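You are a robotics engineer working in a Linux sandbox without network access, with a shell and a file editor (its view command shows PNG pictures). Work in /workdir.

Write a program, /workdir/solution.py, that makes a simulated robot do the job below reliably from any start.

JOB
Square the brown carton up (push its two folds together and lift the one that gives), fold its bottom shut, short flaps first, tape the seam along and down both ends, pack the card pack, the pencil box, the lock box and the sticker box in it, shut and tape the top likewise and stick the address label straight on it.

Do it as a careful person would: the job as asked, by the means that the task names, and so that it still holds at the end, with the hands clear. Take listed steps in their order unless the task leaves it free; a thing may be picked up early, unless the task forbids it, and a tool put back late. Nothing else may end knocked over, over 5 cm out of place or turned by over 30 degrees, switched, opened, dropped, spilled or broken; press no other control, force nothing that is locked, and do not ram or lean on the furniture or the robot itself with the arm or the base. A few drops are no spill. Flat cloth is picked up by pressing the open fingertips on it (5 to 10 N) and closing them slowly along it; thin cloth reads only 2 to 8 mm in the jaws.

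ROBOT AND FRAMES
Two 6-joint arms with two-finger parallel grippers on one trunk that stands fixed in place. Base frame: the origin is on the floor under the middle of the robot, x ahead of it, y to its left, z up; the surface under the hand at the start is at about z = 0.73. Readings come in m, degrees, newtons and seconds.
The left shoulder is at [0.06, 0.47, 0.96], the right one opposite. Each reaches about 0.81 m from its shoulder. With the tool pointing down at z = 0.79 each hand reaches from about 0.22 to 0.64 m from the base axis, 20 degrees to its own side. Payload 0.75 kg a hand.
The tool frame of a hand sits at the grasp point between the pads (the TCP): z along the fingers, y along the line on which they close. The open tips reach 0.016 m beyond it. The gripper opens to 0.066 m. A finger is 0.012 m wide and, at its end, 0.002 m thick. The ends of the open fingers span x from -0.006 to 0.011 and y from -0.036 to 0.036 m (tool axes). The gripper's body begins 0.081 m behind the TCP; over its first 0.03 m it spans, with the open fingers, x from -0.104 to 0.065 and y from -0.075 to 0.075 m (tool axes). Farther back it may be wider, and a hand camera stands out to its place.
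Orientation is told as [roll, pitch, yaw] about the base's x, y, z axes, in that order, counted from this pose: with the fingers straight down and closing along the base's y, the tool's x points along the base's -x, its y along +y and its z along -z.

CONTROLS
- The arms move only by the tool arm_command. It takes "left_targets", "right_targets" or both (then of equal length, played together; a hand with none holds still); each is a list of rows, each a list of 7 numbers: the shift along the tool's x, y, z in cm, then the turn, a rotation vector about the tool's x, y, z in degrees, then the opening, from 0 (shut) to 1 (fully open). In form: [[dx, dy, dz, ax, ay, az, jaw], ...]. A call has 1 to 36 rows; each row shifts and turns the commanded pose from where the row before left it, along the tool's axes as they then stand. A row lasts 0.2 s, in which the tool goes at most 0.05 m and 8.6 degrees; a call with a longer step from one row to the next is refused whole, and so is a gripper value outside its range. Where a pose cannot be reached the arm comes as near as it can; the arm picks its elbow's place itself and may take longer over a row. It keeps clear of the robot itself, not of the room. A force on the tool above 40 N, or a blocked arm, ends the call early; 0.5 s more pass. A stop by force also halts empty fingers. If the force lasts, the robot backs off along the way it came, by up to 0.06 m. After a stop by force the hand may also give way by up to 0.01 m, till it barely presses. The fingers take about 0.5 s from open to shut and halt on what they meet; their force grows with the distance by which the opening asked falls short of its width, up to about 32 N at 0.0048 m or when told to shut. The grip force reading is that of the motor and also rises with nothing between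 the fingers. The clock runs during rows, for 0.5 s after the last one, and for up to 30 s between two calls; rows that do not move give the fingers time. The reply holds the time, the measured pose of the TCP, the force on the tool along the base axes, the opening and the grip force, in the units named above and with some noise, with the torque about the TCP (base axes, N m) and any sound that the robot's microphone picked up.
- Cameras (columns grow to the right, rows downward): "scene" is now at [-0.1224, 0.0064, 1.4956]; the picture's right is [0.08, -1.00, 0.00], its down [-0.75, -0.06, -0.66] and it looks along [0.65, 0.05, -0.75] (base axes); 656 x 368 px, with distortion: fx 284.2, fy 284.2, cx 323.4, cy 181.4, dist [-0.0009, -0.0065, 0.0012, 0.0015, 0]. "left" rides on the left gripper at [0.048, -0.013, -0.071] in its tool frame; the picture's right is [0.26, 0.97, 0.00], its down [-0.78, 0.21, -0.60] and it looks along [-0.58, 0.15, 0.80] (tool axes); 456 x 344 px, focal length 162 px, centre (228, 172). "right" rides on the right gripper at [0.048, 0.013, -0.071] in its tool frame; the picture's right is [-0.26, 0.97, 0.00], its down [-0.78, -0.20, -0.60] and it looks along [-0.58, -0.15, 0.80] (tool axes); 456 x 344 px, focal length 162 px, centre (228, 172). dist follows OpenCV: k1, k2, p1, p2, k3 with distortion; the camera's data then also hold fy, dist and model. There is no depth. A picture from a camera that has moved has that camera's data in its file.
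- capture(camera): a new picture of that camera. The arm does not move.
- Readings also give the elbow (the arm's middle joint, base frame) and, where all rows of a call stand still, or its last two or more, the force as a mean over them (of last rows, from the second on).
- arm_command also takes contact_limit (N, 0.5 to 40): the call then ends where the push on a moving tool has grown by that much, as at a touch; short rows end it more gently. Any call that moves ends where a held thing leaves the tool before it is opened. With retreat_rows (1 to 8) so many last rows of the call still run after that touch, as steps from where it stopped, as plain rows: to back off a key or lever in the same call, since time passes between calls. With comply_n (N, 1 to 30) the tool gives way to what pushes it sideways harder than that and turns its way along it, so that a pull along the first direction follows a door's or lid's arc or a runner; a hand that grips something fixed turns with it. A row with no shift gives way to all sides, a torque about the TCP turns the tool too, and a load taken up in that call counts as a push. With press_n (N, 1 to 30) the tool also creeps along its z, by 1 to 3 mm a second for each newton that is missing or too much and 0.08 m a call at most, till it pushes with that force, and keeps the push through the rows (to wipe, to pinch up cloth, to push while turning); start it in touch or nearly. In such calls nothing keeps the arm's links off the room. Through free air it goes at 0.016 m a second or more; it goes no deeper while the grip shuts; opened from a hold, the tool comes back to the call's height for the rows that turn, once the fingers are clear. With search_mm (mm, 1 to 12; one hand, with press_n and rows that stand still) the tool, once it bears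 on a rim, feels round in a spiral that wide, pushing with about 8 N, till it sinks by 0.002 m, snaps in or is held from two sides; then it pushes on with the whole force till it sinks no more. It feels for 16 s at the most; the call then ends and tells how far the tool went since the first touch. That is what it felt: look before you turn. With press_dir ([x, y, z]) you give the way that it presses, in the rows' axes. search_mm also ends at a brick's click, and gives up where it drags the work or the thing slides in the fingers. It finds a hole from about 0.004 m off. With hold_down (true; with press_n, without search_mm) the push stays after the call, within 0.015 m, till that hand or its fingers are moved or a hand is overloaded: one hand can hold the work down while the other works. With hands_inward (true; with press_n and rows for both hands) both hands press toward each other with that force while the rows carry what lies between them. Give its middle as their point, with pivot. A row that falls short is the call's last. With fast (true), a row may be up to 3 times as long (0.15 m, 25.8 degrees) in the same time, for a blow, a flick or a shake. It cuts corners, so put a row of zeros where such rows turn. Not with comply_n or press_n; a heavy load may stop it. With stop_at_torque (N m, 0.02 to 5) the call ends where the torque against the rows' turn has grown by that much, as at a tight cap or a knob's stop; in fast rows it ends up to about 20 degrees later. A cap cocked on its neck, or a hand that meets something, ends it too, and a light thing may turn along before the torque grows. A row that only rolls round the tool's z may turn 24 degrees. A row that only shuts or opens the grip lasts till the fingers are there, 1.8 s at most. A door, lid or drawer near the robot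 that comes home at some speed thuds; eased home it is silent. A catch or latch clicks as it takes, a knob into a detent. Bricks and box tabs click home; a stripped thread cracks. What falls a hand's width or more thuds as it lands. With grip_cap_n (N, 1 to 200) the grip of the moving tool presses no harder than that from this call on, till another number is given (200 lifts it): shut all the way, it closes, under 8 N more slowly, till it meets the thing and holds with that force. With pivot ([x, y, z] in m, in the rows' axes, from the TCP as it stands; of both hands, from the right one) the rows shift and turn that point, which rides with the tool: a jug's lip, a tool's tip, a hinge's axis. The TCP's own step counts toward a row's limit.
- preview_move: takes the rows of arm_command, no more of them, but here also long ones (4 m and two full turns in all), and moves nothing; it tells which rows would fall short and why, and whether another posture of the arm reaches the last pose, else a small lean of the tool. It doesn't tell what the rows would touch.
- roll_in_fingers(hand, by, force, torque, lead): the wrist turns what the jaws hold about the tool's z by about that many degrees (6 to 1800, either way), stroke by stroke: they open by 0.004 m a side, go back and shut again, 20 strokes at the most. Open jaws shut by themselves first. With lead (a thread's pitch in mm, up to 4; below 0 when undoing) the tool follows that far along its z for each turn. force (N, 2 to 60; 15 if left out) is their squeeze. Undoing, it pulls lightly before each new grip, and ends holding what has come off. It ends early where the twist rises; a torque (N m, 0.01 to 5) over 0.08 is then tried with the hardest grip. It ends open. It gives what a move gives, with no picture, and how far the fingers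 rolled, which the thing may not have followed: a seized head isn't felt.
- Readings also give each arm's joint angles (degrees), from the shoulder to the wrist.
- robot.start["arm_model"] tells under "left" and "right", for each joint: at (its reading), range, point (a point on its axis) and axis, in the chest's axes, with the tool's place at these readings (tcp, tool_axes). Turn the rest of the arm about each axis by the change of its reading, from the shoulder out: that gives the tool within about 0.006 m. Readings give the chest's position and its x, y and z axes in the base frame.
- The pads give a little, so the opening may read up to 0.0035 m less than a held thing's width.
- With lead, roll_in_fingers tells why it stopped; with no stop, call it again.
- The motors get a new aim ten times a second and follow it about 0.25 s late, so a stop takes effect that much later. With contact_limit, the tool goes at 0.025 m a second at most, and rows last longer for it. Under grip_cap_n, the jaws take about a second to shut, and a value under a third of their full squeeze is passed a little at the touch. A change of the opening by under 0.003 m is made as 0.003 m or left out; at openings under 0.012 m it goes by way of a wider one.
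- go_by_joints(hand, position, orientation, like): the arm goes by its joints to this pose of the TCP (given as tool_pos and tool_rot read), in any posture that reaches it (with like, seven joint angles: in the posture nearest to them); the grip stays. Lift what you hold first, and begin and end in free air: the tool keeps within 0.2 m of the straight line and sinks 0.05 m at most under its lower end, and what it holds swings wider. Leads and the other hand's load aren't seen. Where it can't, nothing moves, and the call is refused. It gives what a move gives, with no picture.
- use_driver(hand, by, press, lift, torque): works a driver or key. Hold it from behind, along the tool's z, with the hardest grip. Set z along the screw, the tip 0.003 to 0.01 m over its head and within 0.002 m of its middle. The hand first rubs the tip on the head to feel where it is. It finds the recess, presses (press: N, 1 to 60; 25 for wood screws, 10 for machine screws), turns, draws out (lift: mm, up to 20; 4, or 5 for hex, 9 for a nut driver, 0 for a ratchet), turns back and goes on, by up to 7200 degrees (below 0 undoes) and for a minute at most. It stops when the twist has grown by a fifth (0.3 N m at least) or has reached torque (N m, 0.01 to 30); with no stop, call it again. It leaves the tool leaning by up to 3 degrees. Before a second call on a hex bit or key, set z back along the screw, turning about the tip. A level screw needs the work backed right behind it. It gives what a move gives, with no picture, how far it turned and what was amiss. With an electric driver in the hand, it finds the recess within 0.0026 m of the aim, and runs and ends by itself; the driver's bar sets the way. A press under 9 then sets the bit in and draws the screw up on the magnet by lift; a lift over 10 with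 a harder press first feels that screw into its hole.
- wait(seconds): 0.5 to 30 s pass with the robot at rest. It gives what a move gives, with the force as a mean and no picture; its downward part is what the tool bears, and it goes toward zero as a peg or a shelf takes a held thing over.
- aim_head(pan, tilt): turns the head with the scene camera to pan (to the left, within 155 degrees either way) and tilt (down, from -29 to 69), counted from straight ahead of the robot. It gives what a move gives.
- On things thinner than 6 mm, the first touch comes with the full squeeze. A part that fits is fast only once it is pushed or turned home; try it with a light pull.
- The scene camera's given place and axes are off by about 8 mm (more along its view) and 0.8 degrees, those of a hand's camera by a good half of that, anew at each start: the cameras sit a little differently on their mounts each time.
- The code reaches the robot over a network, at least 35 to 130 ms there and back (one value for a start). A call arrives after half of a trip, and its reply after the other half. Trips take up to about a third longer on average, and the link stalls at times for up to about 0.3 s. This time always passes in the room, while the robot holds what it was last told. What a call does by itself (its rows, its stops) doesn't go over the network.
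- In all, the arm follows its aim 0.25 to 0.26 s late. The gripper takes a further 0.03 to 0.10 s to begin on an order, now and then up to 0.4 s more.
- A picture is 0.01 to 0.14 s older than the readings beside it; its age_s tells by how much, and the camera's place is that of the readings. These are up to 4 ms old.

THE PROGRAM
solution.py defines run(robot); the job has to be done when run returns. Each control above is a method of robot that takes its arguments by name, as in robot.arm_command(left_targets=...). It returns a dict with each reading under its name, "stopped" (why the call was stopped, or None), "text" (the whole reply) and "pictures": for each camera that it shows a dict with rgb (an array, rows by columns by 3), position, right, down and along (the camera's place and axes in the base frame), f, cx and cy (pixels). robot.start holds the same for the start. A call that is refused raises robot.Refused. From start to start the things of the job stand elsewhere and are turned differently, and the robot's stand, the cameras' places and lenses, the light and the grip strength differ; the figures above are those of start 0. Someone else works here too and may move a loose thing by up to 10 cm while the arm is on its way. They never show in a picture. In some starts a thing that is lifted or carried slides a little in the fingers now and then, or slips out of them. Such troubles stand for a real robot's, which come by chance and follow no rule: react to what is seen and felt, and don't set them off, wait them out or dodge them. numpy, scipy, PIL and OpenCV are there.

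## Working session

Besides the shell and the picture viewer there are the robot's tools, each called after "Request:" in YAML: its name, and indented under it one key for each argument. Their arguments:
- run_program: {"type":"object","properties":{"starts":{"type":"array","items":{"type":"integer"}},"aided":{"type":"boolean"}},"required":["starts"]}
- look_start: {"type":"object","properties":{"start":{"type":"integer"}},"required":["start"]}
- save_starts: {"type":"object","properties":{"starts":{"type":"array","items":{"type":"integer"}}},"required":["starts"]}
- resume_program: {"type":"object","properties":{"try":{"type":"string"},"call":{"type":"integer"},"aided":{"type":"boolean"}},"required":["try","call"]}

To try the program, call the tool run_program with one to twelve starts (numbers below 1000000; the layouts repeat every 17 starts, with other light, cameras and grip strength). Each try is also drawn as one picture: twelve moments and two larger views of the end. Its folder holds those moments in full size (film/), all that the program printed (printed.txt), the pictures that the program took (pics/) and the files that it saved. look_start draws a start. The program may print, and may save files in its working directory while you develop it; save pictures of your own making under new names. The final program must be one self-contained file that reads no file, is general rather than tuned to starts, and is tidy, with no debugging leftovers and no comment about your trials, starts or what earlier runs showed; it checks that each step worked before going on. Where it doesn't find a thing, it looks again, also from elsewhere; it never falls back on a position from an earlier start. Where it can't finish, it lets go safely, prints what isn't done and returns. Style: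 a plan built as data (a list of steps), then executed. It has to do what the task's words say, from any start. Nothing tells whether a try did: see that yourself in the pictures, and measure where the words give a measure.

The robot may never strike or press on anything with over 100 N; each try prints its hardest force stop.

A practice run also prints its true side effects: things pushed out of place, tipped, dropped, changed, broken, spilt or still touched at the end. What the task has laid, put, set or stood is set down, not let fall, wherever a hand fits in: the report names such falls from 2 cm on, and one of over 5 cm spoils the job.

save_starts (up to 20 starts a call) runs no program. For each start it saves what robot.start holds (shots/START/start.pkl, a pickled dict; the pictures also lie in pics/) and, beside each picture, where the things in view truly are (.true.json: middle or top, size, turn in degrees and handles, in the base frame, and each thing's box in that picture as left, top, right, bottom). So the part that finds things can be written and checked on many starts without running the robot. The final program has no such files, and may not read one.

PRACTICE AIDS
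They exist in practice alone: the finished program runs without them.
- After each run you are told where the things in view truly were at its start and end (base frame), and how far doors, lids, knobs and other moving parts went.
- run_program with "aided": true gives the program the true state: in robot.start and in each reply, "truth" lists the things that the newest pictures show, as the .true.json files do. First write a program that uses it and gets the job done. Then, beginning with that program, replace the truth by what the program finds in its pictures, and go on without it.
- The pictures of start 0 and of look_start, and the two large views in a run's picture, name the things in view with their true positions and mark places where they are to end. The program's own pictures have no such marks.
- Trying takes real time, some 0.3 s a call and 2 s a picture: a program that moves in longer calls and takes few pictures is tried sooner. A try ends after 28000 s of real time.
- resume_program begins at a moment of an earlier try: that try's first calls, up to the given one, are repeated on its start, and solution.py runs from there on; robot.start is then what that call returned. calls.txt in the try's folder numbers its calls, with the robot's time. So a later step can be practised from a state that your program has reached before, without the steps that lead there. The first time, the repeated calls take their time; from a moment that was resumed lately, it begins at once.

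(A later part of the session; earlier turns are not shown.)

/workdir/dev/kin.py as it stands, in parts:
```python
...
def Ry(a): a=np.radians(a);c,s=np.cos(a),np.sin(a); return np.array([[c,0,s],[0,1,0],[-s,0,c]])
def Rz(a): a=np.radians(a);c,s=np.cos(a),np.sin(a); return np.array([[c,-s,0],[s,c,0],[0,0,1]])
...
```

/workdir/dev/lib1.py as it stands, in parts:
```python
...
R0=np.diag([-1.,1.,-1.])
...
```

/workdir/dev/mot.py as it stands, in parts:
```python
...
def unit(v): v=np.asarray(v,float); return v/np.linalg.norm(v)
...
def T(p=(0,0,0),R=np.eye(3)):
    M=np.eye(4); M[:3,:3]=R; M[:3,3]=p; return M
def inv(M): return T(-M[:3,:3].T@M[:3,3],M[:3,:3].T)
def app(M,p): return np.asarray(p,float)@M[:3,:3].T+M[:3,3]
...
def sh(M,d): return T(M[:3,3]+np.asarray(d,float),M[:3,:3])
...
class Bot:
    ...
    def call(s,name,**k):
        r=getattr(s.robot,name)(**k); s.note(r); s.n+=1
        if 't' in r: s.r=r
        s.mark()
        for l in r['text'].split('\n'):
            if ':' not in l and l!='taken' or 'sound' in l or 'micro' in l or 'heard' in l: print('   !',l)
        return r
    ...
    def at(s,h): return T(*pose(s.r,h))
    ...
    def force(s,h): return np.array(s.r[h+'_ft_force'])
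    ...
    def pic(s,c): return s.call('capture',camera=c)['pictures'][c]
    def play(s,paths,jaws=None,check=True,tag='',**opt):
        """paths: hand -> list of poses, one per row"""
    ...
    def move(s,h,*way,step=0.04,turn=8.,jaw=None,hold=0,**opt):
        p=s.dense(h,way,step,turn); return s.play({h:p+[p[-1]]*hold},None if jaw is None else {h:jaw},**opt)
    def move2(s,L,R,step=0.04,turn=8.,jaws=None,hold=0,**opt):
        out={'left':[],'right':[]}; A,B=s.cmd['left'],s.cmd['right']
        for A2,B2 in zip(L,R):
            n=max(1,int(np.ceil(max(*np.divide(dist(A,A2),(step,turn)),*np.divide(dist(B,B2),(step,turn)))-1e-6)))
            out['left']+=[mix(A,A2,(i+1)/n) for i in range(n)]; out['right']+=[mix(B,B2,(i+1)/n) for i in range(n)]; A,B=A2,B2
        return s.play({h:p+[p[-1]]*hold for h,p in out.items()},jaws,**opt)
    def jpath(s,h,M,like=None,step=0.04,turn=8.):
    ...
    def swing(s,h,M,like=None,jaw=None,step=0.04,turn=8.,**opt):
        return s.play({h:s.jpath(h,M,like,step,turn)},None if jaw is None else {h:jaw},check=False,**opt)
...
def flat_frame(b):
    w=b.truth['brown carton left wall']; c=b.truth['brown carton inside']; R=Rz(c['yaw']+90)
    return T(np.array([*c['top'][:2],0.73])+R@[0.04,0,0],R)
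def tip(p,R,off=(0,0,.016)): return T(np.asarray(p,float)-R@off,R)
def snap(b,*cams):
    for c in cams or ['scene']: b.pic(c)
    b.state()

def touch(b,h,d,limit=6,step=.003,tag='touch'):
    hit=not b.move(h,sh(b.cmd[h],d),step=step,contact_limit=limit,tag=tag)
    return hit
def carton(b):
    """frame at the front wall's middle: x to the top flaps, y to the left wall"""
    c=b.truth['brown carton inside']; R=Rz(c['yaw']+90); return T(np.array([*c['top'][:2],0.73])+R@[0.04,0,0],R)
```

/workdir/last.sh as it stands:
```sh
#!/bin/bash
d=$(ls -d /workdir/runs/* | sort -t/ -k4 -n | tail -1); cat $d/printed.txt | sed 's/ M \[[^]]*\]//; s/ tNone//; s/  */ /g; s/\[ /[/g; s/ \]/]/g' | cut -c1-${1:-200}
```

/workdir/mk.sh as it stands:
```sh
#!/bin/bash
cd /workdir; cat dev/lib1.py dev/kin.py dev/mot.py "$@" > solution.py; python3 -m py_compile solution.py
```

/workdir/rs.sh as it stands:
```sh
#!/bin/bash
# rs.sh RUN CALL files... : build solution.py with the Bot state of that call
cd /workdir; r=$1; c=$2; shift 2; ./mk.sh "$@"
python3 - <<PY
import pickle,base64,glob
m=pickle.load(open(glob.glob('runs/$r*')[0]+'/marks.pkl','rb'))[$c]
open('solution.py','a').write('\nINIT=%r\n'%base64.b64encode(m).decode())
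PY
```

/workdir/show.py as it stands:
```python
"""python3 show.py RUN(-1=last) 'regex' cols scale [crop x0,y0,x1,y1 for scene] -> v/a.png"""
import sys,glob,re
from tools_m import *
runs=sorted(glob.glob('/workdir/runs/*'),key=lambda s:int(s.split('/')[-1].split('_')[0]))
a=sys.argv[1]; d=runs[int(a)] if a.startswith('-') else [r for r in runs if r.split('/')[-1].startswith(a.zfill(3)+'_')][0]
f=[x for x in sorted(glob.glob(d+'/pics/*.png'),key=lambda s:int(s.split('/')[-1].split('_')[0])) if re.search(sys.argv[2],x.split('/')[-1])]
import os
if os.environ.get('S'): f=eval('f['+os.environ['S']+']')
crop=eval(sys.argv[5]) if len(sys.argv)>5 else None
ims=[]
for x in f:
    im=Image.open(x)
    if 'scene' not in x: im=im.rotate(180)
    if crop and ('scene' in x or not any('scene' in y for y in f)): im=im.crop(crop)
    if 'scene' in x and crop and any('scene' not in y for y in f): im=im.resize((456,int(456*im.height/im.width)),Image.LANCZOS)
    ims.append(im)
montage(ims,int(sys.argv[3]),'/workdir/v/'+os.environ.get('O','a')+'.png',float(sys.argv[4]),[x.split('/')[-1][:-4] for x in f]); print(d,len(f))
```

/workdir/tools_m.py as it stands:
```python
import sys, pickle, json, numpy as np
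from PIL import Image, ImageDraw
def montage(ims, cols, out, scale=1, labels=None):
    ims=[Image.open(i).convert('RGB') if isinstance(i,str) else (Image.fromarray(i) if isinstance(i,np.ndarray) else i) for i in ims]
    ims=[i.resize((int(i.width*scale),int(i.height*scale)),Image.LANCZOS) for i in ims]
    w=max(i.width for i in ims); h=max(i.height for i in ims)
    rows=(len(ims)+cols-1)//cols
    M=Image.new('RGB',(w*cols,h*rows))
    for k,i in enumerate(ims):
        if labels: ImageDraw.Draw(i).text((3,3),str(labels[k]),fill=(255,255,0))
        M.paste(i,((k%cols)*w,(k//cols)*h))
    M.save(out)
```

View /workdir/start0/pics/000_scene.png

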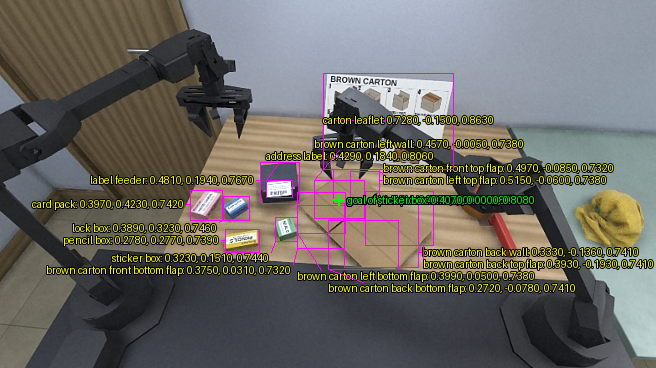

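```bash
cd /workdir; cat > dev/e13.py <<'EOF'
def body(b):
    C=flat_frame(b)
    b.call('aim_head',pan=-8,tilt=52)
    RL=lambda t:Rz(-90)@Ry(-t)@R0; RR=lambda t:Rz(90)@Ry(-t)@R0
    cor=(-.006,0,.016)
    L=lambda y,z,t: C@tip([0,y,z],RL(t),cor); R=lambda y,z,t: C@tip([0,y,z],RR(t),cor)
    D=lambda y,z: C@tip([0,y,z],Rz(45)@R0)
    b.swing('right',D(-.09,.05),tag='over'); b.move('right',D(-.09,.003),step=.008,tag='press'); b.move('right',D(-.045,.003),step=.008,tag='drag')
    b.move('right',D(-.045,.06),tag='up'); b.pic('scene'); C=flat_frame(b)
    tl,tr=13,22
    b.play({'left':b.jpath('left',L(.12,.05,tl)),'right':b.jpath('right',R(-.275,.05,tr))},{'left':.7,'right':.7},tag='over')
    b.move2([L(.118,.04,tl),L(.118,.022,tl)],[R(-.27,.04,tr),R(-.27,.027,tr)],step=.012,tag='down')
    touch(b,'left',[0,0,-.035]); touch(b,'right',[0,0,-.035])
    zl=app(inv(C)@b.at('left'),cor)[2]; zr=app(inv(C)@b.at('right'),cor)[2]
    b.move2([L(.095,zl,tl)],[R(-.257,zr+.001,tr)],step=.005,tag='in')
    b.move('right',R(-.247,zr+.013,tr),R(-.239,zr+.041,tr),step=.005,tag='lift')
    for k in range(8):
        snap(b); th=b.fresh['brown carton left wall']['now']
        if th>8: break
        b.move('right',sh(b.cmd['right'],[-.001,.006,0.001]),step=.003)
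    else: return
    def both(th,psi,tl,tr,push,up):
        u=np.array([np.cos(np.radians(psi)),np.sin(np.radians(psi))]); a=np.radians(th-psi); w=np.array([-np.cos(a),np.sin(a)])
        H=np.array([-.105,.004]); pl=H+.21*u; pr=H+.15*w; d=unit(pl-pr)*push/2
        return L(*(pl-d+[0,zl+up-.004]),tl),R(*(pr+d+[0,zr+up-.012]),tr)
    def go(a,c,n,tag):
        P=[both(*(np.array(a)+(np.array(c)-a)*(i+1)/n)) for i in range(n)]
        b.move2([p[0] for p in P],[p[1] for p in P],step=.008,turn=4,tag=tag); snap(b); return c
    s=(35,0,20,20,.015,0); go(s,s,1,'35')
    s=go(s,(80,0,45,10,.01,0),4,'80'); snap(b,'left','right')
    s=go(s,(105,12,55,0,.01,.006),4,'105'); snap(b,'left','right')
    s=go(s,(135,25,70,0,.01,.008),4,'135'); snap(b,'left','right')
    s=go(s,(110,8,60,0,.01,.006),4,'110')
    s=go(s,(90,0,50,0,.0,.002),3,'90')
    s=go(s,(70,0,50,0,-.02,.002),2,'off')
    b.call('wait',seconds=5); snap(b)
    s=go(s,(50,0,50,0,-.03,.002),2,'off')
    b.call('wait',seconds=20); snap(b)
EOF
./mk.sh dev/e13.py; python3 dev/fake.py 12 | tail -8
```

```text
#22 26s  r at 382,-296,781 err -0,0,0 F 0,0,-1 gap 46.1 q 17,22,124,40,34,-106
   TRUE  LW=2 inside[0.347, -0.075, 0.808] y-90.0 t
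#24 27s  r at 381,-290,782 err -0,0,0 F 0,0,-1 gap 46.1 q 18,22,124,40,34,-105
   TRUE  LW=2 inside[0.347, -0.075, 0.808] y-90.0 t
#26 28s  r at 380,-284,783 err -0,0,0 F 0,0,-1 gap 46.1 q 19,22,123,40,33,-104
   TRUE  LW=2 inside[0.347, -0.075, 0.808] y-90.0 t
#28 29s  r at 379,-278,784 err -0,0,-0 F 0,0,-1 gap 46.1 q 20,22,123,40,33,-103
real 0                                                                                                                                                                                                                                                                                                                                                                                                                                                                                                                                                                                                                                                                                                                                                                                                                                                                                                                                                                                                                                                                                                                                                                                                                                                                                                                                                                                                                                                                                                                                                                                                                                                                                                                                                                                                                                                                         
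```

Request:
run_program:
  starts: [12]
  aided: true

```text
start 12: the program ran to its end; ended at 76 s after 47 calls; force stops 0; side effects: parcel seals is still touched; picture: runs/019_start12/film.png
truly, at the start (base frame, m): card pack middle [0.282, 0.125, 0.742], turned -87.0 degrees; brown carton inside top [0.347, -0.075, 0.808], turned -90.0 degrees; pencil box middle [0.469, 0.301, 0.739], turned 163.0 degrees; lock box middle [0.365, 0.3, 0.746], turned 152.0 degrees; sticker box middle [0.468, 0.176, 0.744], turned 128.0 degrees; address label middle [0.53, 0.16, 0.806], turned -90.0 degrees; brown carton left bottom flap middle [0.307, -0.045, 0.738], turned to 0.0 degrees (shut 90.0, open 0.0); brown carton front bottom flap middle [0.303, -0.075, 0.732], turned to 0.0 degrees (shut 90.0, open 0.0); brown carton left wall middle [0.387, -0.045, 0.738], turned to 2.0 degrees (shut 90.0, open 0.0); brown carton back bottom flap middle [0.303, -0.225, 0.741], turned to 0.0 degrees (shut 90.0, open 0.0); brown carton back wall middle [0.387, -0.225, 0.741], turned to 178.0 degrees (shut 90.0, open 0.0); brown carton left top flap middle [0.467, -0.045, 0.738], turned to 0.0 degrees (shut 90.0, open 0.0); brown carton front top flap middle [0.471, -0.075, 0.732], turned to 0.0 degrees (shut 90.0, open 0.0); label feeder middle [0.583, 0.16, 0.767], turned -90.0 degrees; brown carton back top flap middle [0.471, -0.225, 0.741], turned to 0.0 degrees (shut 90.0, open 0.0)
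truly, at the end (base frame, m): brown carton middle [0.412, -0.038, 0.732], turned -89.0 degrees; card pack middle [0.282, 0.125, 0.742], turned -87.0 degrees; pencil box middle [0.469, 0.301, 0.739], turned 163.0 degrees; lock box middle [0.365, 0.3, 0.746], turned 152.0 degrees; address label middle [0.53, 0.16, 0.806], turned -90.0 degrees; brown carton left wall middle [0.41, 0.044, 0.805], turned to 70.8 degrees (shut 90.0, open 0.0); brown carton left top flap middle [0.49, 0.046, 0.805], turned to 0.0 degrees (shut 90.0, open 0.0); brown carton left bottom flap middle [0.33, 0.042, 0.805], turned to -0.0 degrees (shut 90.0, open 0.0); brown carton right wall middle [0.415, -0.169, 0.804], turned to 70.8 degrees (shut 90.0, open 0.0); brown carton right bottom flap middle [0.335, -0.171, 0.804], turned to -0.0 degrees (shut 90.0, open 0.0); brown carton right top flap middle [0.495, -0.167, 0.804], turned to -0.0 degrees (shut 90.0, open 0.0); brown carton front top flap middle [0.495, -0.036, 0.732], turned to 0.8 degrees (shut 90.0, open 0.0); brown carton front bottom flap middle [0.328, -0.04, 0.733], turned to 1.1 degrees (shut 90.0, open 0.0); brown carton back wall middle [0.413, -0.087, 0.877], turned to 109.2 degrees (shut 90.0, open 0.0); brown carton back bottom flap middle [0.329, -0.089, 0.877], turned to 0.0 degrees (shut 90.0, open 0.0); label feeder middle [0.583, 0.16, 0.767], turned -90.0 degrees
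truly, parts that move: brown carton left bottom flap turns from 90 (shut) to 0 (open) degrees: 0 at the start, 0 to 0 on the way, -0 at the end; brown carton front bottom flap turns from 90 (shut) to 0 (open) degrees: 0 at the start, 0 to 1.1 on the way, 1.1 at the end; brown carton left wall turns from 90 (shut) to 0 (open) degrees: 2 at the start, 2 to 131.4 on the way, 70.8 at the end; brown carton back bottom flap turns from 90 (shut) to 0 (open) degrees: 0 at the start, 0 to 0 on the way, 0 at the end; brown carton back wall turns from 90 (shut) to 0 (open) degrees: 178 at the start, 48.6 to 178 on the way, 109.2 at the end; brown carton left top flap turns from 90 (shut) to 0 (open) degrees: 0 at the start, 0 to 0 on the way, 0 at the end; brown carton front top flap turns from 90 (shut) to 0 (open) degrees: 0 at the start, 0 to 0.8 on the way, 0.8 at the end; brown carton back top flap turns from 90 (shut) to 0 (open) degrees: 0 at the start, 0 to 0 on the way, 0 at the end
 34,46,103,92,40,-137
#38 44s 90 r at 400,-151,900 err 6,2,3 F 6,4,6 gap 45.9 q 43,26,85,0,69,-46
   TRUE  LW=87 carton[0.412, -0.038, 0.732] y-88.0 t0
#40 46s off l at 402,83,746 err 3,-5,12 F -1,0,6 gap 45.9 q 34,46,103,93,40,-138
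#40 46s off r at 396,-211,888 err 3,2,-6 F 5,5,-1 gap 45.9 q 38,20,97,0,64,-51
   TRUE  LW=71 carton[0.412, -0.038, 0.732] y-89.0 t0
   TRUE  LW=71 carton[0.412, -0.038, 0.732] y-89.0 t0
#44 55s off l at 401,83,746 err 3,-10,12 F 2,-4,4 gap 45.9 q 34,46,103,93,40,-138
#44 55s off r at 394,-261,864 err 2,3,-4 F 5,3,-1 gap 45.9 q 32,17,106,0,57,-57
   TRUE  LW=71 carton[0.412, -0.038, 0.732] y-89.0 t0
   TRUE  LW=71 carton[0.412, -0.038, 0.732] y-89.0 t0
real 102
```

```bash
cd /workdir; ./last.sh 160; python3 show.py -1 'scene' 5 1 [220,110,520,290]
```

```text
#2 3s over r at 387,-162,803 err -0,3,7 F 1,1,2 gap 65.9 q 43,32,96,1,52,-2
#3 5s press r at 388,-160,760 err 1,4,11 F -5,-6,15 gap 65.9 q 43,37,96,1,46,-2
#4 7s drag r at 398,-126,761 err 11,-6,12 F -4,-10,14 gap 65.1 q 45,41,87,0,51,1
#5 8s up r at 385,-124,796 err -2,-4,-10 F 0,-1,-3 gap 65.9 q 47,37,86,0,58,2
#7 12s over l at 401,87,800 err 3,-1,6 F 1,-0,2 gap 45.9 q 45,38,86,12,47,-54
#7 12s over r at 391,-322,791 err 0,6,-2 F 4,1,-2 gap 45.9 q 12,21,123,38,38,-108
#8 13s down l at 401,86,769 err 3,1,3 F -1,1,2 gap 45.9 q 45,41,86,13,44,-54
#8 13s down r at 394,-320,773 err 3,3,4 F -1,-0,2 gap 45.9 q 12,24,123,42,35,-112
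#9 16s touch l at 400,87,745 err 2,1,-0 F 0,1,1 gap 45.9 q 45,44,86,14,41,-56
#10 18s touch r at 394,-320,750 err 2,3,-0 F -1,-1,1 gap 45.9 q 12,28,123,46,32,-117
#11 20s in l at 402,68,747 err 4,6,2 F -6,6,2 gap 45.9 q 46,46,82,13,44,-53
#11 20s in r at 394,-319,750 err 3,-8,-1 F -6,-8,7 gap 45.1 q 13,28,123,46,32,-115
#12 23s lift r at 393,-304,783 err 1,-11,-9 F -0,-6,-4 gap 45.9 q 15,23,122,39,35,-104
 TRUE LW=2 inside[0.358, -0.033, 0.817] y-90.0 t
#14 24s r at 394,-301,784 err 3,-15,-8 F -0,-8,-4 gap 45.9 q 16,23,122,38,36,-103
 TRUE LW=2 inside[0.359, -0.031, 0.817] y-90.0 t
#16 26s r at 395,-300,785 err 5,-19,-9 F -0,-12,-3 gap 45.9 q 16,23,121,38,35,-102
 TRUE LW=2 inside[0.359, -0.029, 0.817] y-90.0 t
#18 27s r at 395,-298,785 err 6,-24,-9 F -0,-14,-4 gap 45.9 q 16,23,121,37,35,-101
 TRUE LW=2 inside[0.359, -0.028, 0.817] y-91.0 t
#20 28s r at 394,-295,786 err 7,-27,-9 F -1,-16,-2 gap 45.9 q 17,23,121,37,35,-100
 TRUE LW=15 inside[0.359, -0.035, 0.808] y-91.0 t
#22 30s 35 l at 406,79,745 err 9,12,-1 F 2,5,6 gap 45.1 q 43,44,87,22,38,-63
#22 30s 35 r at 393,-285,819 err 1,-11,-8 F -1,-6,-3 gap 45.9 q 19,18,119,30,40,-90
 TRUE LW=24 carton[0.402, -0.036, 0.735] y-90.0 t1 inside[0.363, -0.034, 0.812] y-90.0 t
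#24 34s 80 l at 406,79,746 err 8,4,5 F -0,2,2 gap 46.2 q 36,44,100,83,35,-127
#24 34s 80 r at 399,-185,895 err 5,-8,6 F -7,-9,6 gap 46.2 q 36,18,98,10,57,-57
 TRUE LW=75 carton[0.408, -0.035, 0.735] y-89.0 t2 inside[0.369, -0.038, 0.812] y-89.0 t
 TRUE LW=75 carton[0.408, -0.035, 0.735] y-89.0 t2
#28 37s 105 l at 399,75,777 err 1,4,-10 F 5,-3,-5 gap 45.9 q 34,42,104,93,43,-135
#28 37s 105 r at 399,-147,901 err 5,-7,2 F -6,-6,0 gap 45.9 q 43,26,84,0,70,-45
 TRUE LW=99 carton[0.406, -0.037, 0.752] y-86.0 t11
 TRUE LW=99 carton[0.406, -0.037, 0.752] y-86.0 t11
#32 40s 135 l at 400,59,823 err 2,3,-6 F 1,0,-1 gap 45.9 q 33,42,105,105,55,-145
#32 40s 135 r at 398,-100,896 err 3,-3,4 F -7,-7,2 gap 46.2 q 48,33,73,0,74,-42
 TRUE LW=131 carton[0.408, -0.046, 0.777] y-87.0 t25
 TRUE LW=131 carton[0.408, -0.046, 0.777] y-87.0 t25 inside[0.372, -0.081, 0.847] y-87.0 t
#36 42s 110 l at 398,77,774 err 0,3,3 F -5,3,3 gap 45.9 q 33,44,105,100,48,-145
#36 42s 110 r at 398,-113,899 err 4,5,3 F 5,6,6 gap 45.9 q 46,30,77,0,72,-42
 TRUE LW=111 carton[0.408, -0.037, 0.751] y-86.0 t10
#38 44s 90 l at 401,83,746 err 3,4,7 F -6,6,10 gap 45.5 q 34,46,103,92,40,-137
#38 44s 90 r at 400,-151,900 err 6,2,3 F 6,4,6 gap 45.9 q 43,26,85,0,69,-46
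 TRUE LW=87 carton[0.412, -0.038, 0.732] y-88.0 t0
#40 46s off l at 402,83,746 err 3,-5,12 F -1,0,6 gap 45.9 q 34,46,103,93,40,-138
#40 46s off r at 396,-211,888 err 3,2,-6 F 5,5,-1 gap 45.9 q 38,20,97,0,64,-51
 TRUE LW=71 carton[0.412, -0.038, 0.732] y-89.0 t0
 TRUE LW=71 carton[0.412, -0.038, 0.732] y-89.0 t0
#44 55s off l at 401,83,746 err 3,-10,12 F 2,-4,4 gap 45.9 q 34,46,103,93,40,-138
#44 55s off r at 394,-261,864 err 2,3,-4 F 5,3,-1 gap 45.9 q 32,17,106,0,57,-57
 TRUE LW=71 carton[0.412, -0.038, 0.732] y-89.0 t0
 TRUE LW=71 carton[0.412, -0.038, 0.732] y-89.0 t0
real 102 
/workdir/runs/019_start12 17
```

View /workdir/v/a.png

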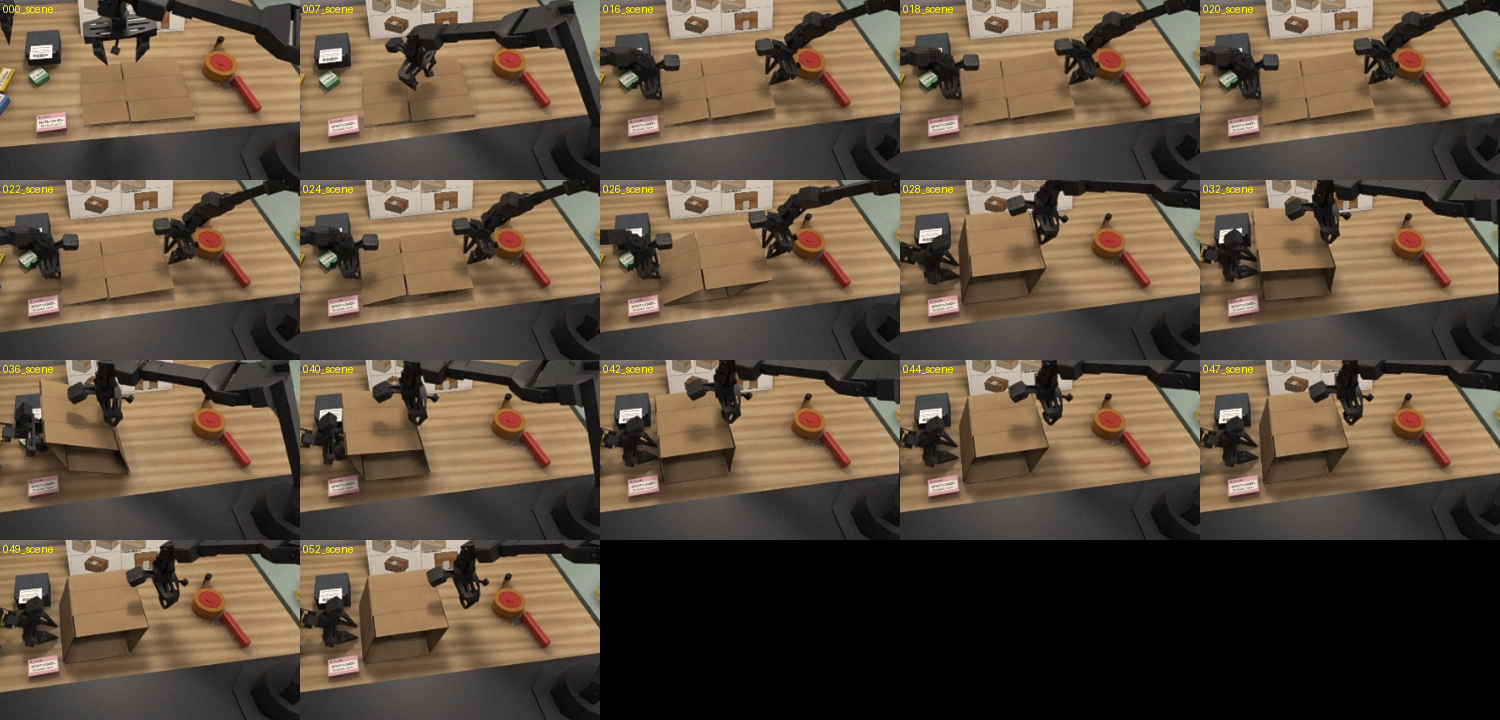

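```bash
cd /workdir
cat > dev/e14.py <<'EOF'
def body(b):
    C=T([.398,-.033,.73]); zl=.002; zr=.008; b.verbose=False
    RL=lambda t:Rz(-90)@Ry(-t)@R0; RR=lambda t:Rz(90)@Ry(-t)@R0
    cor=(-.006,0,.016)
    L=lambda y,z,t: C@tip([0,y,z],RL(t),cor); R=lambda y,z,t: C@tip([0,y,z],RR(t),cor)
    def both(th,psi,tl,tr,push,up):
        u=np.array([np.cos(np.radians(psi)),np.sin(np.radians(psi))]); a=np.radians(th-psi); w=np.array([-np.cos(a),np.sin(a)])
        H=np.array([-.105,.004]); pl=H+.21*u; pr=H+.15*w; d=unit(pl-pr)*push/2
        return L(*(pl-d+[0,zl+up-.004]),tl),R(*(pr+d+[0,zr+up-.012]),tr)
    def go(a,c,n,tag):
        P=[both(*(np.array(a)+(np.array(c)-a)*(i+1)/n)) for i in range(n)]
        b.move2([p[0] for p in P],[p[1] for p in P],step=.008,turn=4,tag=tag); print(tag,b.force('left'),b.force('right')); snap(b); return c
    s=(135,25,70,0,.01,.008); print(b.cmd['left']-both(*s)[0])
    b.call('wait',seconds=20); snap(b)
    def back(s):
        s=go(s,(110,8,60,0,.01,.006),4,'110')
        s=go(s,(90,0,50,0,.0,.002),3,'90')
        return go(s,(70,0,50,0,-.02,.002),2,'off')
    s=back(s)
    s=go(s,(85,0,47,0,.01,0),2,'85')
    s=go(s,(105,12,55,0,.01,.006),4,'105')
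    s=go(s,(135,25,70,0,.01,.008),4,'135')
    s=go(s,(150,36,72,0,.01,.008),4,'150'); snap(b,'left','right')
    s=go(s,(135,25,70,0,.01,.008),3,'135')
    s=back(s)
EOF
./rs.sh 019 34 dev/e14.py
```

```text
(no output)
```

Request:
resume_program:
  try: "019_start12"
  call: 34
  aided: true

```text
start 12: the program ran to its end; ended at 86 s after 26 calls; force stops 0; side effects: parcel back is still touched; parcel seals is still touched; picture: runs/020_start12/film.png
truly, at the start (base frame, m): card pack middle [0.282, 0.125, 0.742], turned -87.0 degrees; brown carton inside top [0.347, -0.075, 0.808], turned -90.0 degrees; pencil box middle [0.469, 0.301, 0.739], turned 163.0 degrees; lock box middle [0.365, 0.3, 0.746], turned 152.0 degrees; sticker box middle [0.468, 0.176, 0.744], turned 128.0 degrees; address label middle [0.53, 0.16, 0.806], turned -90.0 degrees; brown carton left bottom flap middle [0.307, -0.045, 0.738], turned to 0.0 degrees (shut 90.0, open 0.0); brown carton front bottom flap middle [0.303, -0.075, 0.732], turned to 0.0 degrees (shut 90.0, open 0.0); brown carton left wall middle [0.387, -0.045, 0.738], turned to 2.0 degrees (shut 90.0, open 0.0); brown carton back bottom flap middle [0.303, -0.225, 0.741], turned to 0.0 degrees (shut 90.0, open 0.0); brown carton back wall middle [0.387, -0.225, 0.741], turned to 178.0 degrees (shut 90.0, open 0.0); brown carton left top flap middle [0.467, -0.045, 0.738], turned to 0.0 degrees (shut 90.0, open 0.0); brown carton front top flap middle [0.471, -0.075, 0.732], turned to 0.0 degrees (shut 90.0, open 0.0); label feeder middle [0.583, 0.16, 0.767], turned -90.0 degrees; brown carton back top flap middle [0.471, -0.225, 0.741], turned to 0.0 degrees (shut 90.0,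 open 0.0)
truly, at the end (base frame, m): brown carton middle [0.424, -0.109, 0.732], turned -93.0 degrees; card pack middle [0.282, 0.125, 0.742], turned -87.0 degrees; pencil box middle [0.469, 0.301, 0.739], turned 163.0 degrees; lock box middle [0.365, 0.3, 0.746], turned 152.0 degrees; sticker box middle [0.472, 0.173, 0.744], turned 128.0 degrees; address label middle [0.53, 0.16, 0.806], turned -90.0 degrees; brown carton back wall middle [0.421, -0.174, 0.871], turned to 115.7 degrees (shut 90.0, open 0.0); brown carton back bottom flap middle [0.337, -0.169, 0.871], turned to 0.0 degrees (shut 90.0, open 0.0); brown carton right wall middle [0.417, -0.248, 0.801], turned to 64.3 degrees (shut 90.0, open 0.0); brown carton back top flap middle [0.505, -0.178, 0.871], turned to 0.0 degrees (shut 90.0, open 0.0); brown carton right bottom flap middle [0.337, -0.244, 0.8], turned to 0.0 degrees (shut 90.0, open 0.0); brown carton right top flap middle [0.497, -0.252, 0.8], turned to 0.0 degrees (shut 90.0, open 0.0); brown carton left wall middle [0.428, -0.035, 0.802], turned to 64.3 degrees (shut 90.0, open 0.0); brown carton left bottom flap middle [0.348, -0.031, 0.802], turned to 0.1 degrees (shut 90.0, open 0.0); brown carton left top flap middle [0.508, -0.039, 0.802], turned to -0.0 degrees (shut 90.0, open 0.0); label feeder middle [0.583, 0.16, 0.767], turned -90.0 degrees
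truly, parts that move: brown carton left bottom flap turns from 90 (shut) to 0 (open) degrees: 0 at the start, 0 to 0.1 on the way, 0.1 at the end; brown carton front bottom flap turns from 90 (shut) to 0 (open) degrees: 0 at the start, 0 to 1.1 on the way, 1.1 at the end; brown carton left wall turns from 90 (shut) to 0 (open) degrees: 2 at the start, 2 to 132.6 on the way, 64.3 at the end; brown carton back bottom flap turns from 90 (shut) to 0 (open) degrees: 0 at the start, 0 to 0 on the way, 0 at the end; brown carton back wall turns from 90 (shut) to 0 (open) degrees: 178 at the start, 47.4 to 178 on the way, 115.7 at the end; brown carton left top flap turns from 90 (shut) to 0 (open) degrees: 0 at the start, 0 to 0 on the way, -0 at the end; brown carton front top flap turns from 90 (shut) to 0 (open) degrees: 0 at the start, 0 to 0.8 on the way, 0.8 at the end; brown carton back top flap turns from 90 (shut) to 0 (open) degrees: 0 at the start, 0 to 0 on the way, 0 at the end
 0.809] y-96.0 t
135 [ 3.3 -0.3 -2.8] [-6.4 -7.5  1.5]
   TRUE  LW=108 carton[0.424, -0.085, 0.732] y-94.0 t0 inside[0.384, -0.082, 0.808] y-94.0 t
150 [-1.4  4.4 -5.7] [-5.2 -8.   2.8]
   TRUE  LW=110 carton[0.425, -0.109, 0.732] y-93.0 t0 inside[0.385, -0.107, 0.808] y-93.0 t
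   TRUE  LW=110 carton[0.425, -0.109, 0.732] y-93.0 t0
135 [ 1.5 -0.4  2.4] [7.3 8.2 4.4]
   TRUE  LW=110 carton[0.425, -0.109, 0.733] y-93.0 t1
110 [-4.9  2.5  2.6] [5.1 6.5 6.4]
   TRUE  LW=103 carton[0.424, -0.109, 0.733] y-93.0 t1
90 [-6.1  3.9  7.5] [4.1 4.2 7.7]
   TRUE  LW=89 carton[0.424, -0.109, 0.732] y-93.0 t0
off [ 3.1 -2.8  5.2] [5.5 5.1 0.2]
   TRUE  LW=64 carton[0.424, -0.109, 0.732] y-93.0 t0
real 78
```

```bash
cd /workdir; ./last.sh 160
```

```text
[[0.006 -0. -0.016 -0.]
 [-0. -0.017 0. -0.009]
 [-0. 0. -0. -0.001]
 [0. 0. 0. 0.]]
 TRUE LW=133 carton[0.409, -0.046, 0.778] y-87.0 t26 inside[0.373, -0.082, 0.848] y-87.0 t
110 [-2.4 2.5 2.7] [5.7 7.7 0.5]
 TRUE LW=114 carton[0.416, -0.082, 0.732] y-95.0 t0 inside[0.377, -0.078, 0.808] y-95.0 t
90 [-4.7 4.1 8.4] [2.2 4.9 4.9]
 TRUE LW=102 carton[0.416, -0.082, 0.732] y-95.0 t0 inside[0.377, -0.078, 0.808] y-95.0 t
off [-2.2 0.6 10.2] [0.1 0.8 4.7]
 TRUE LW=76 carton[0.424, -0.079, 0.732] y-95.0 t0 inside[0.385, -0.075, 0.809] y-95.0 t
85 [-5. 6.4 7.9] [-2.4 -3.6 10.]
 TRUE LW=94 carton[0.424, -0.079, 0.732] y-95.0 t0 inside[0.385, -0.075, 0.808] y-95.0 t
105 [3.6 -3.7 -3.9] [-5.1 -5.6 0.1]
 TRUE LW=100 carton[0.424, -0.079, 0.732] y-96.0 t0 inside[0.385, -0.075, 0.809] y-96.0 t
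135 [3.3 -0.3 -2.8] [-6.4 -7.5 1.5]
 TRUE LW=108 carton[0.424, -0.085, 0.732] y-94.0 t0 inside[0.384, -0.082, 0.808] y-94.0 t
150 [-1.4 4.4 -5.7] [-5.2 -8. 2.8]
 TRUE LW=110 carton[0.425, -0.109, 0.732] y-93.0 t0 inside[0.385, -0.107, 0.808] y-93.0 t
 TRUE LW=110 carton[0.425, -0.109, 0.732] y-93.0 t0
135 [1.5 -0.4 2.4] [7.3 8.2 4.4]
 TRUE LW=110 carton[0.425, -0.109, 0.733] y-93.0 t1
110 [-4.9 2.5 2.6] [5.1 6.5 6.4]
 TRUE LW=103 carton[0.424, -0.109, 0.733] y-93.0 t1
90 [-6.1 3.9 7.5] [4.1 4.2 7.7]
 TRUE LW=89 carton[0.424, -0.109, 0.732] y-93.0 t0
off [3.1 -2.8 5.2] [5.5 5.1 0.2]
 TRUE LW=64 carton[0.424, -0.109, 0.732] y-93.0 t0
real 78 
```

```bash
cd /workdir; cat >> dev/mot.py <<'EOF'

def wall(b):
    for n in('left wall','right wall'):
        if 'brown carton '+n in b.fresh: return b.fresh['brown carton '+n]['now']
    return 180-b.fresh['brown carton back wall']['now']
def tube(b):
    """front wall frame of the lying tube, from the truth"""
    c=b.fresh.get('brown carton')
    return T([*c['centre'][:2],.73],Rz(c['yaw']+90)) if c else carton(b)
EOF
cat > dev/e15.py <<'EOF'
def body(b):
    b.verbose=False
    RR=Rz(90)@R0
    b.move('left',sh(b.cmd['left'],[0,.02,.03]),sh(b.cmd['left'],[0,.15,.2]))
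    b.move('right',sh(b.cmd['right'],[0,0,.07]))
    for goal,hold in[(110,0),(130,0),(140,0),(150,0),(150,15),(160,0),(60,0),(45,0)]:
        b.pic('scene'); C=tube(b); th=wall(b)
        P=lambda t,dz=0: C@tip([0,-.105+.035-.15*np.cos(np.radians(t)),.008+.15*np.sin(np.radians(t))+dz],RR)
        b.move('right',P(th,.04),P(th,.02),step=.02); touch(b,'right',[0,0,-.04])
        z0=(b.at('right')-P(th))[2,3]; zc=(b.cmd['right']-P(th))[2,3]
        ts=np.linspace(th,goal,int(abs(goal-th)/5)+2)
        pr=lambda t: np.interp(abs(t-90),[20,35],[.005,.002])
        b.move('right',*[P(t,zc-pr(t)) for t in ts],step=.015)
        if hold: b.call('wait',seconds=hold)
        b.pic('scene'); top=wall(b); F=b.force('right'); zr=(b.at('right')-P(90))[2,3]-z0+.15; y=tube(b)[1,3]-C[1,3]
        ts=np.linspace(goal,90,int(abs(goal-90)/5)+2)
        b.move('right',*[P(t,zc+.002) for t in ts],P(90,.05),step=.015)
        b.pic('scene'); print(f'from {th} goal {goal} hold {hold} got {top} (by z {180-np.degrees(np.arcsin(min(1,zr/.15))):.1f}) slid {y*1000:.0f} F {F} z0 {z0*1000:.0f} rest {wall(b)}')
EOF
./rs.sh 019 47 dev/e15.py
```

```text
(no output)
```

Request:
resume_program:
  try: "019_start12"
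  call: 47
  aided: true

```text
start 12: the program ran to its end; ended at 105 s after 19 calls; force stops 0; side effects: none; picture: runs/021_start12/film.png
truly, at the start (base frame, m): card pack middle [0.282, 0.125, 0.742], turned -87.0 degrees; brown carton inside top [0.347, -0.075, 0.808], turned -90.0 degrees; pencil box middle [0.469, 0.301, 0.739], turned 163.0 degrees; lock box middle [0.365, 0.3, 0.746], turned 152.0 degrees; sticker box middle [0.468, 0.176, 0.744], turned 128.0 degrees; address label middle [0.53, 0.16, 0.806], turned -90.0 degrees; brown carton left bottom flap middle [0.307, -0.045, 0.738], turned to 0.0 degrees (shut 90.0, open 0.0); brown carton front bottom flap middle [0.303, -0.075, 0.732], turned to 0.0 degrees (shut 90.0, open 0.0); brown carton left wall middle [0.387, -0.045, 0.738], turned to 2.0 degrees (shut 90.0, open 0.0); brown carton back bottom flap middle [0.303, -0.225, 0.741], turned to 0.0 degrees (shut 90.0, open 0.0); brown carton back wall middle [0.387, -0.225, 0.741], turned to 178.0 degrees (shut 90.0, open 0.0); brown carton left top flap middle [0.467, -0.045, 0.738], turned to 0.0 degrees (shut 90.0, open 0.0); brown carton front top flap middle [0.471, -0.075, 0.732], turned to 0.0 degrees (shut 90.0, open 0.0); label feeder middle [0.583, 0.16, 0.767], turned -90.0 degrees; brown carton back top flap middle [0.471, -0.225, 0.741], turned to 0.0 degrees (shut 90.0, open 0.0)
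truly, at the end (base frame, m): brown carton middle [0.417, -0.007, 0.732], turned -87.0 degrees; card pack middle [0.28, 0.137, 0.742], turned -84.0 degrees; brown carton inside top [0.377, -0.009, 0.808], turned -87.0 degrees; pencil box middle [0.469, 0.301, 0.739], turned 163.0 degrees; lock box middle [0.365, 0.3, 0.746], turned 152.0 degrees; sticker box middle [0.47, 0.179, 0.744], turned 128.0 degrees; address label middle [0.53, 0.16, 0.806], turned -90.0 degrees; brown carton back wall middle [0.42, -0.081, 0.866], turned to 119.3 degrees (shut 90.0, open 0.0); brown carton right wall middle [0.424, -0.151, 0.798], turned to 60.7 degrees (shut 90.0, open 0.0); brown carton back top flap middle [0.504, -0.077, 0.866], turned to 0.0 degrees (shut 90.0, open 0.0); brown carton right top flap middle [0.503, -0.147, 0.798], turned to -0.0 degrees (shut 90.0, open 0.0); brown carton back bottom flap middle [0.336, -0.085, 0.866], turned to 0.0 degrees (shut 90.0, open 0.0); brown carton right bottom flap middle [0.344, -0.154, 0.798], turned to -0.0 degrees (shut 90.0, open 0.0); brown carton front top flap middle [0.5, -0.003, 0.732], turned to 0.7 degrees (shut 90.0, open 0.0); brown carton left wall middle [0.413, 0.063, 0.8], turned to 60.7 degrees (shut 90.0, open 0.0); brown carton front bottom flap middle [0.333, -0.011, 0.733], turned to 1.2 degrees (shut 90.0, open 0.0)
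truly, parts that move: brown carton left bottom flap turns from 90 (shut) to 0 (open) degrees: 0 at the start, 0 to 1.6 on the way, 1.5 at the end; brown carton front bottom flap turns from 90 (shut) to 0 (open) degrees: 0 at the start, 0 to 1.2 on the way, 1.2 at the end; brown carton left wall turns from 90 (shut) to 0 (open) degrees: 2 at the start, 2 to 131.4 on the way, 60.7 at the end; brown carton back bottom flap turns from 90 (shut) to 0 (open) degrees: 0 at the start, 0 to 0 on the way, 0 at the end; brown carton back wall turns from 90 (shut) to 0 (open) degrees: 178 at the start, 48.6 to 178 on the way, 119.3 at the end; brown carton left top flap turns from 90 (shut) to 0 (open) degrees: 0 at the start, 0 to 0 on the way, -0 at the end; brown carton front top flap turns from 90 (shut) to 0 (open) degrees: 0 at the start, 0 to 0.8 on the way, 0.7 at the end; brown carton back top flap turns from 90 (shut) to 0 (open) degrees: 0 at the start, 0 to 0 on the way, 0 at the end
      ~~~~^^^
  File "solution.py", line 222, in body
    b.move('right',*[P(t,zc-pr(t)) for t in ts],step=.015)
    ~~~~~~^^^^^^^^^^^^^^^^^^^^^^^^^^^^^^^^^^^^^^^^^^^^^^^^
  File "solution.py", line 139, in move
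    p=s.dense(h,way,step,turn); return s.play({h:p+[p[-1]]*hold},None if jaw is None else {h:jaw},**opt)
                                       ~~~~~~^^^^^^^^^^^^^^^^^^^^^^^^^^^^^^^^^^^^^^^^^^^^^^^^^^^^^^^^^^^
  File "solution.py", line 106, in play
    if m<0: raise Unreachable(f'{h} {tag} row {i}/{n} {M[:3,3]} {q2} {m:.1f}')
            ^^^^^^^^^^^^^^^^^^^^^^^^^^^^^^^^^^^^^^^^^^^^^^^^^^^^^^^^^^^^^^^^^^
<run_path>.Unreachable: right  row 13/17 [0.416 0.009 0.874] None -5.8
real 34
```

```bash
cd /workdir; ./last.sh 160
```

```text
from 70.8 goal 110 hold 0 got 74.2 (by z 104.3) slid 1 F [-6.7 -9.2 3.2] z0 0 rest 69.1
from 69.1 goal 130 hold 0 got 77.1 (by z 99.1) slid 29 F [-8.8 -12. 19.7] z0 0 rest 62.2
Traceback (most recent call last):
 File "solution.py", line 176, in run
 try: body(b)
 ~~~~^^^
 File "solution.py", line 222, in body
 b.move('right',*[P(t,zc-pr(t)) for t in ts],step=.015)
 ~~~~~~^^^^^^^^^^^^^^^^^^^^^^^^^^^^^^^^^^^^^^^^^^^^^^^^
 File "solution.py", line 139, in move
 p=s.dense(h,way,step,turn); return s.play({h:p+[p[-1]]*hold},None if jaw is None else {h:jaw},**opt)
 ~~~~~~^^^^^^^^^^^^^^^^^^^^^^^^^^^^^^^^^^^^^^^^^^^^^^^^^^^^^^^^^^^
 File "solution.py", line 106, in play
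 if m<0: raise Unreachable(f'{h} {tag} row {i}/{n} {M[:3,3]} {q2} {m:.1f}')
 ^^^^^^^^^^^^^^^^^^^^^^^^^^^^^^^^^^^^^^^^^^^^^^^^^^^^^^^^^^^^^^^^^^
<run_path>.Unreachable: right row 13/17 [0.416 0.009 0.874] None -5.8
real 34 
```

```bash
cd /workdir
cat > dev/e14.py <<'EOF'
def body(b):
    C=T([.398,-.033,.73]); zl=.002; zr=.008; b.verbose=False
    RL=lambda t:Rz(-90)@Ry(-t)@R0; RR=lambda t:Rz(90)@Ry(-t)@R0
    cor=(-.006,0,.016)
    L=lambda y,z,t: C@tip([0,y,z],RL(t),cor); R=lambda y,z,t: C@tip([0,y,z],RR(t),cor)
    def both(th,push):
        psi=np.interp(th,[80,105,135,160],[0,12,30,48]); tl=np.interp(th,[35,80,105,135,160],[20,45,55,70,76]); tr=np.interp(th,[35,80,120,160],[20,10,5,15])
        lap=np.interp(th,[35,80],[.004,.022]); up=np.interp(th,[40,80,105],[0,.006,.012])
        u=np.array([np.cos(np.radians(psi)),np.sin(np.radians(psi))]); a=np.radians(th-psi); w=np.array([-np.cos(a),np.sin(a)])
        H=np.array([-.105,.004]); pl=H+.21*u; pr=H+.15*w; d=unit(pl-pr)*push/2
        return L(*(pl-d+[0,zl+up-.004]),tl),R(*(pr+d+[0,zr-lap]),tr)
    def go(a,c,push):
        P=[both(t,push) for t in np.linspace(a,c,int(abs(c-a)/6)+2)[1:]]
        b.move2([p[0] for p in P],[p[1] for p in P],step=.012,turn=5); print(c,b.force('left'),b.force('right'),end=''); snap(b); return c
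    s=go(35,35,.015)
    for top in(120,145,155,162):
        s=go(s,80,.008); s=go(s,top,.008); b.pic('left'); b.pic('right'); s=go(s,100,.008); s=go(s,85,0); s=go(s,60,-.01)
EOF
./rs.sh 019 21 dev/e14.py
```

```text
(no output)
```

Request:
resume_program:
  try: "019_start12"
  call: 21
  aided: true

```text
start 12: the program ran to its end; ended at 87 s after 50 calls; force stops 0; side effects: parcel right is still touched; picture: runs/022_start12/film.png
truly, at the start (base frame, m): card pack middle [0.282, 0.125, 0.742], turned -87.0 degrees; brown carton inside top [0.347, -0.075, 0.808], turned -90.0 degrees; pencil box middle [0.469, 0.301, 0.739], turned 163.0 degrees; lock box middle [0.365, 0.3, 0.746], turned 152.0 degrees; sticker box middle [0.468, 0.176, 0.744], turned 128.0 degrees; address label middle [0.53, 0.16, 0.806], turned -90.0 degrees; brown carton left bottom flap middle [0.307, -0.045, 0.738], turned to 0.0 degrees (shut 90.0, open 0.0); brown carton front bottom flap middle [0.303, -0.075, 0.732], turned to 0.0 degrees (shut 90.0, open 0.0); brown carton left wall middle [0.387, -0.045, 0.738], turned to 2.0 degrees (shut 90.0, open 0.0); brown carton back bottom flap middle [0.303, -0.225, 0.741], turned to 0.0 degrees (shut 90.0, open 0.0); brown carton back wall middle [0.387, -0.225, 0.741], turned to 178.0 degrees (shut 90.0, open 0.0); brown carton left top flap middle [0.467, -0.045, 0.738], turned to 0.0 degrees (shut 90.0, open 0.0); brown carton front top flap middle [0.471, -0.075, 0.732], turned to 0.0 degrees (shut 90.0, open 0.0); label feeder middle [0.583, 0.16, 0.767], turned -90.0 degrees; brown carton back top flap middle [0.471, -0.225, 0.741], turned to 0.0 degrees (shut 90.0, open 0.0)
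truly, at the end (base frame, m): brown carton middle [0.418, -0.109, 0.732], turned -89.0 degrees; card pack middle [0.282, 0.128, 0.742], turned -87.0 degrees; pencil box middle [0.469, 0.301, 0.739], turned 163.0 degrees; lock box middle [0.365, 0.3, 0.746], turned 152.0 degrees; address label middle [0.53, 0.16, 0.806], turned -90.0 degrees; brown carton right wall middle [0.419, -0.209, 0.809], turned to 94.8 degrees (shut 90.0, open 0.0); brown carton left wall middle [0.417, 0.005, 0.808], turned to 94.8 degrees (shut 90.0, open 0.0); brown carton right bottom flap middle [0.339, -0.21, 0.808], turned to 0.0 degrees (shut 90.0, open 0.0); brown carton back wall middle [0.418, -0.096, 0.885], turned to 85.2 degrees (shut 90.0, open 0.0); brown carton right top flap middle [0.499, -0.208, 0.808], turned to 0.0 degrees (shut 90.0, open 0.0); brown carton left bottom flap middle [0.337, 0.003, 0.808], turned to 0.7 degrees (shut 90.0, open 0.0); brown carton back bottom flap middle [0.334, -0.097, 0.885], turned to 0.1 degrees (shut 90.0, open 0.0); brown carton left top flap middle [0.496, 0.006, 0.808], turned to -0.0 degrees (shut 90.0, open 0.0); brown carton back top flap middle [0.502, -0.095, 0.885], turned to 0.1 degrees (shut 90.0, open 0.0); label feeder middle [0.583, 0.16, 0.767], turned -90.0 degrees; brown carton front bottom flap middle [0.334, -0.11, 0.732], turned to 0.7 degrees (shut 90.0, open 0.0)
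truly, parts that move: brown carton left bottom flap turns from 90 (shut) to 0 (open) degrees: 0 at the start, 0 to 0.8 on the way, 0.7 at the end; brown carton front bottom flap turns from 90 (shut) to 0 (open) degrees: 0 at the start, 0 to 0.7 on the way, 0.7 at the end; brown carton left wall turns from 90 (shut) to 0 (open) degrees: 2 at the start, 2 to 135 on the way, 94.8 at the end; brown carton back bottom flap turns from 90 (shut) to 0 (open) degrees: 0 at the start, 0 to 0.1 on the way, 0.1 at the end; brown carton back wall turns from 90 (shut) to 0 (open) degrees: 178 at the start, 45 to 178 on the way, 85.2 at the end; brown carton left top flap turns from 90 (shut) to 0 (open) degrees: 0 at the start, 0 to 0 on the way, -0 at the end; brown carton front top flap turns from 90 (shut) to 0 (open) degrees: 0 at the start, 0 to 2.2 on the way, 1.2 at the end; brown carton back top flap turns from 90 (shut) to 0 (open) degrees: 0 at the start, 0 to 0.1 on the way, 0.1 at the end
.0 t4 inside[0.378, -0.028, 0.817] y-90.0 t
80 [ 1.1 -1.2  1.9] [-5.5 -4.   0.5]   TRUE  LW=82 carton[0.416, -0.036, 0.732] y-89.0 t0 inside[0.377, -0.037, 0.808] y-89.0 t
162 [ -2.4  24.3 -12.6] [ -6.5 -23.4  24.7]   TRUE  LW=135 carton[0.447, -0.082, 0.767] y-93.0 t20 inside[0.406, -0.106, 0.839] y-93.0 t
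100 [-3.3  2.9  2.8] [5.7 5.7 2.6]   TRUE  LW=121 carton[0.418, -0.108, 0.732] y-89.0 t0 inside[0.379, -0.109, 0.808] y-89.0 t
85 [-4.3  3.3  2.5] [3.6 6.1 7.5]   TRUE  LW=114 carton[0.418, -0.108, 0.732] y-89.0 t0 inside[0.378, -0.109, 0.809] y-89.0 t
60 [-1.3  3.5  4.3] [ 0.7  4.7 26.7]   TRUE  LW=95 carton[0.418, -0.109, 0.732] y-89.0 t0 inside[0.378, -0.109, 0.808] y-89.0 t
real 105
```

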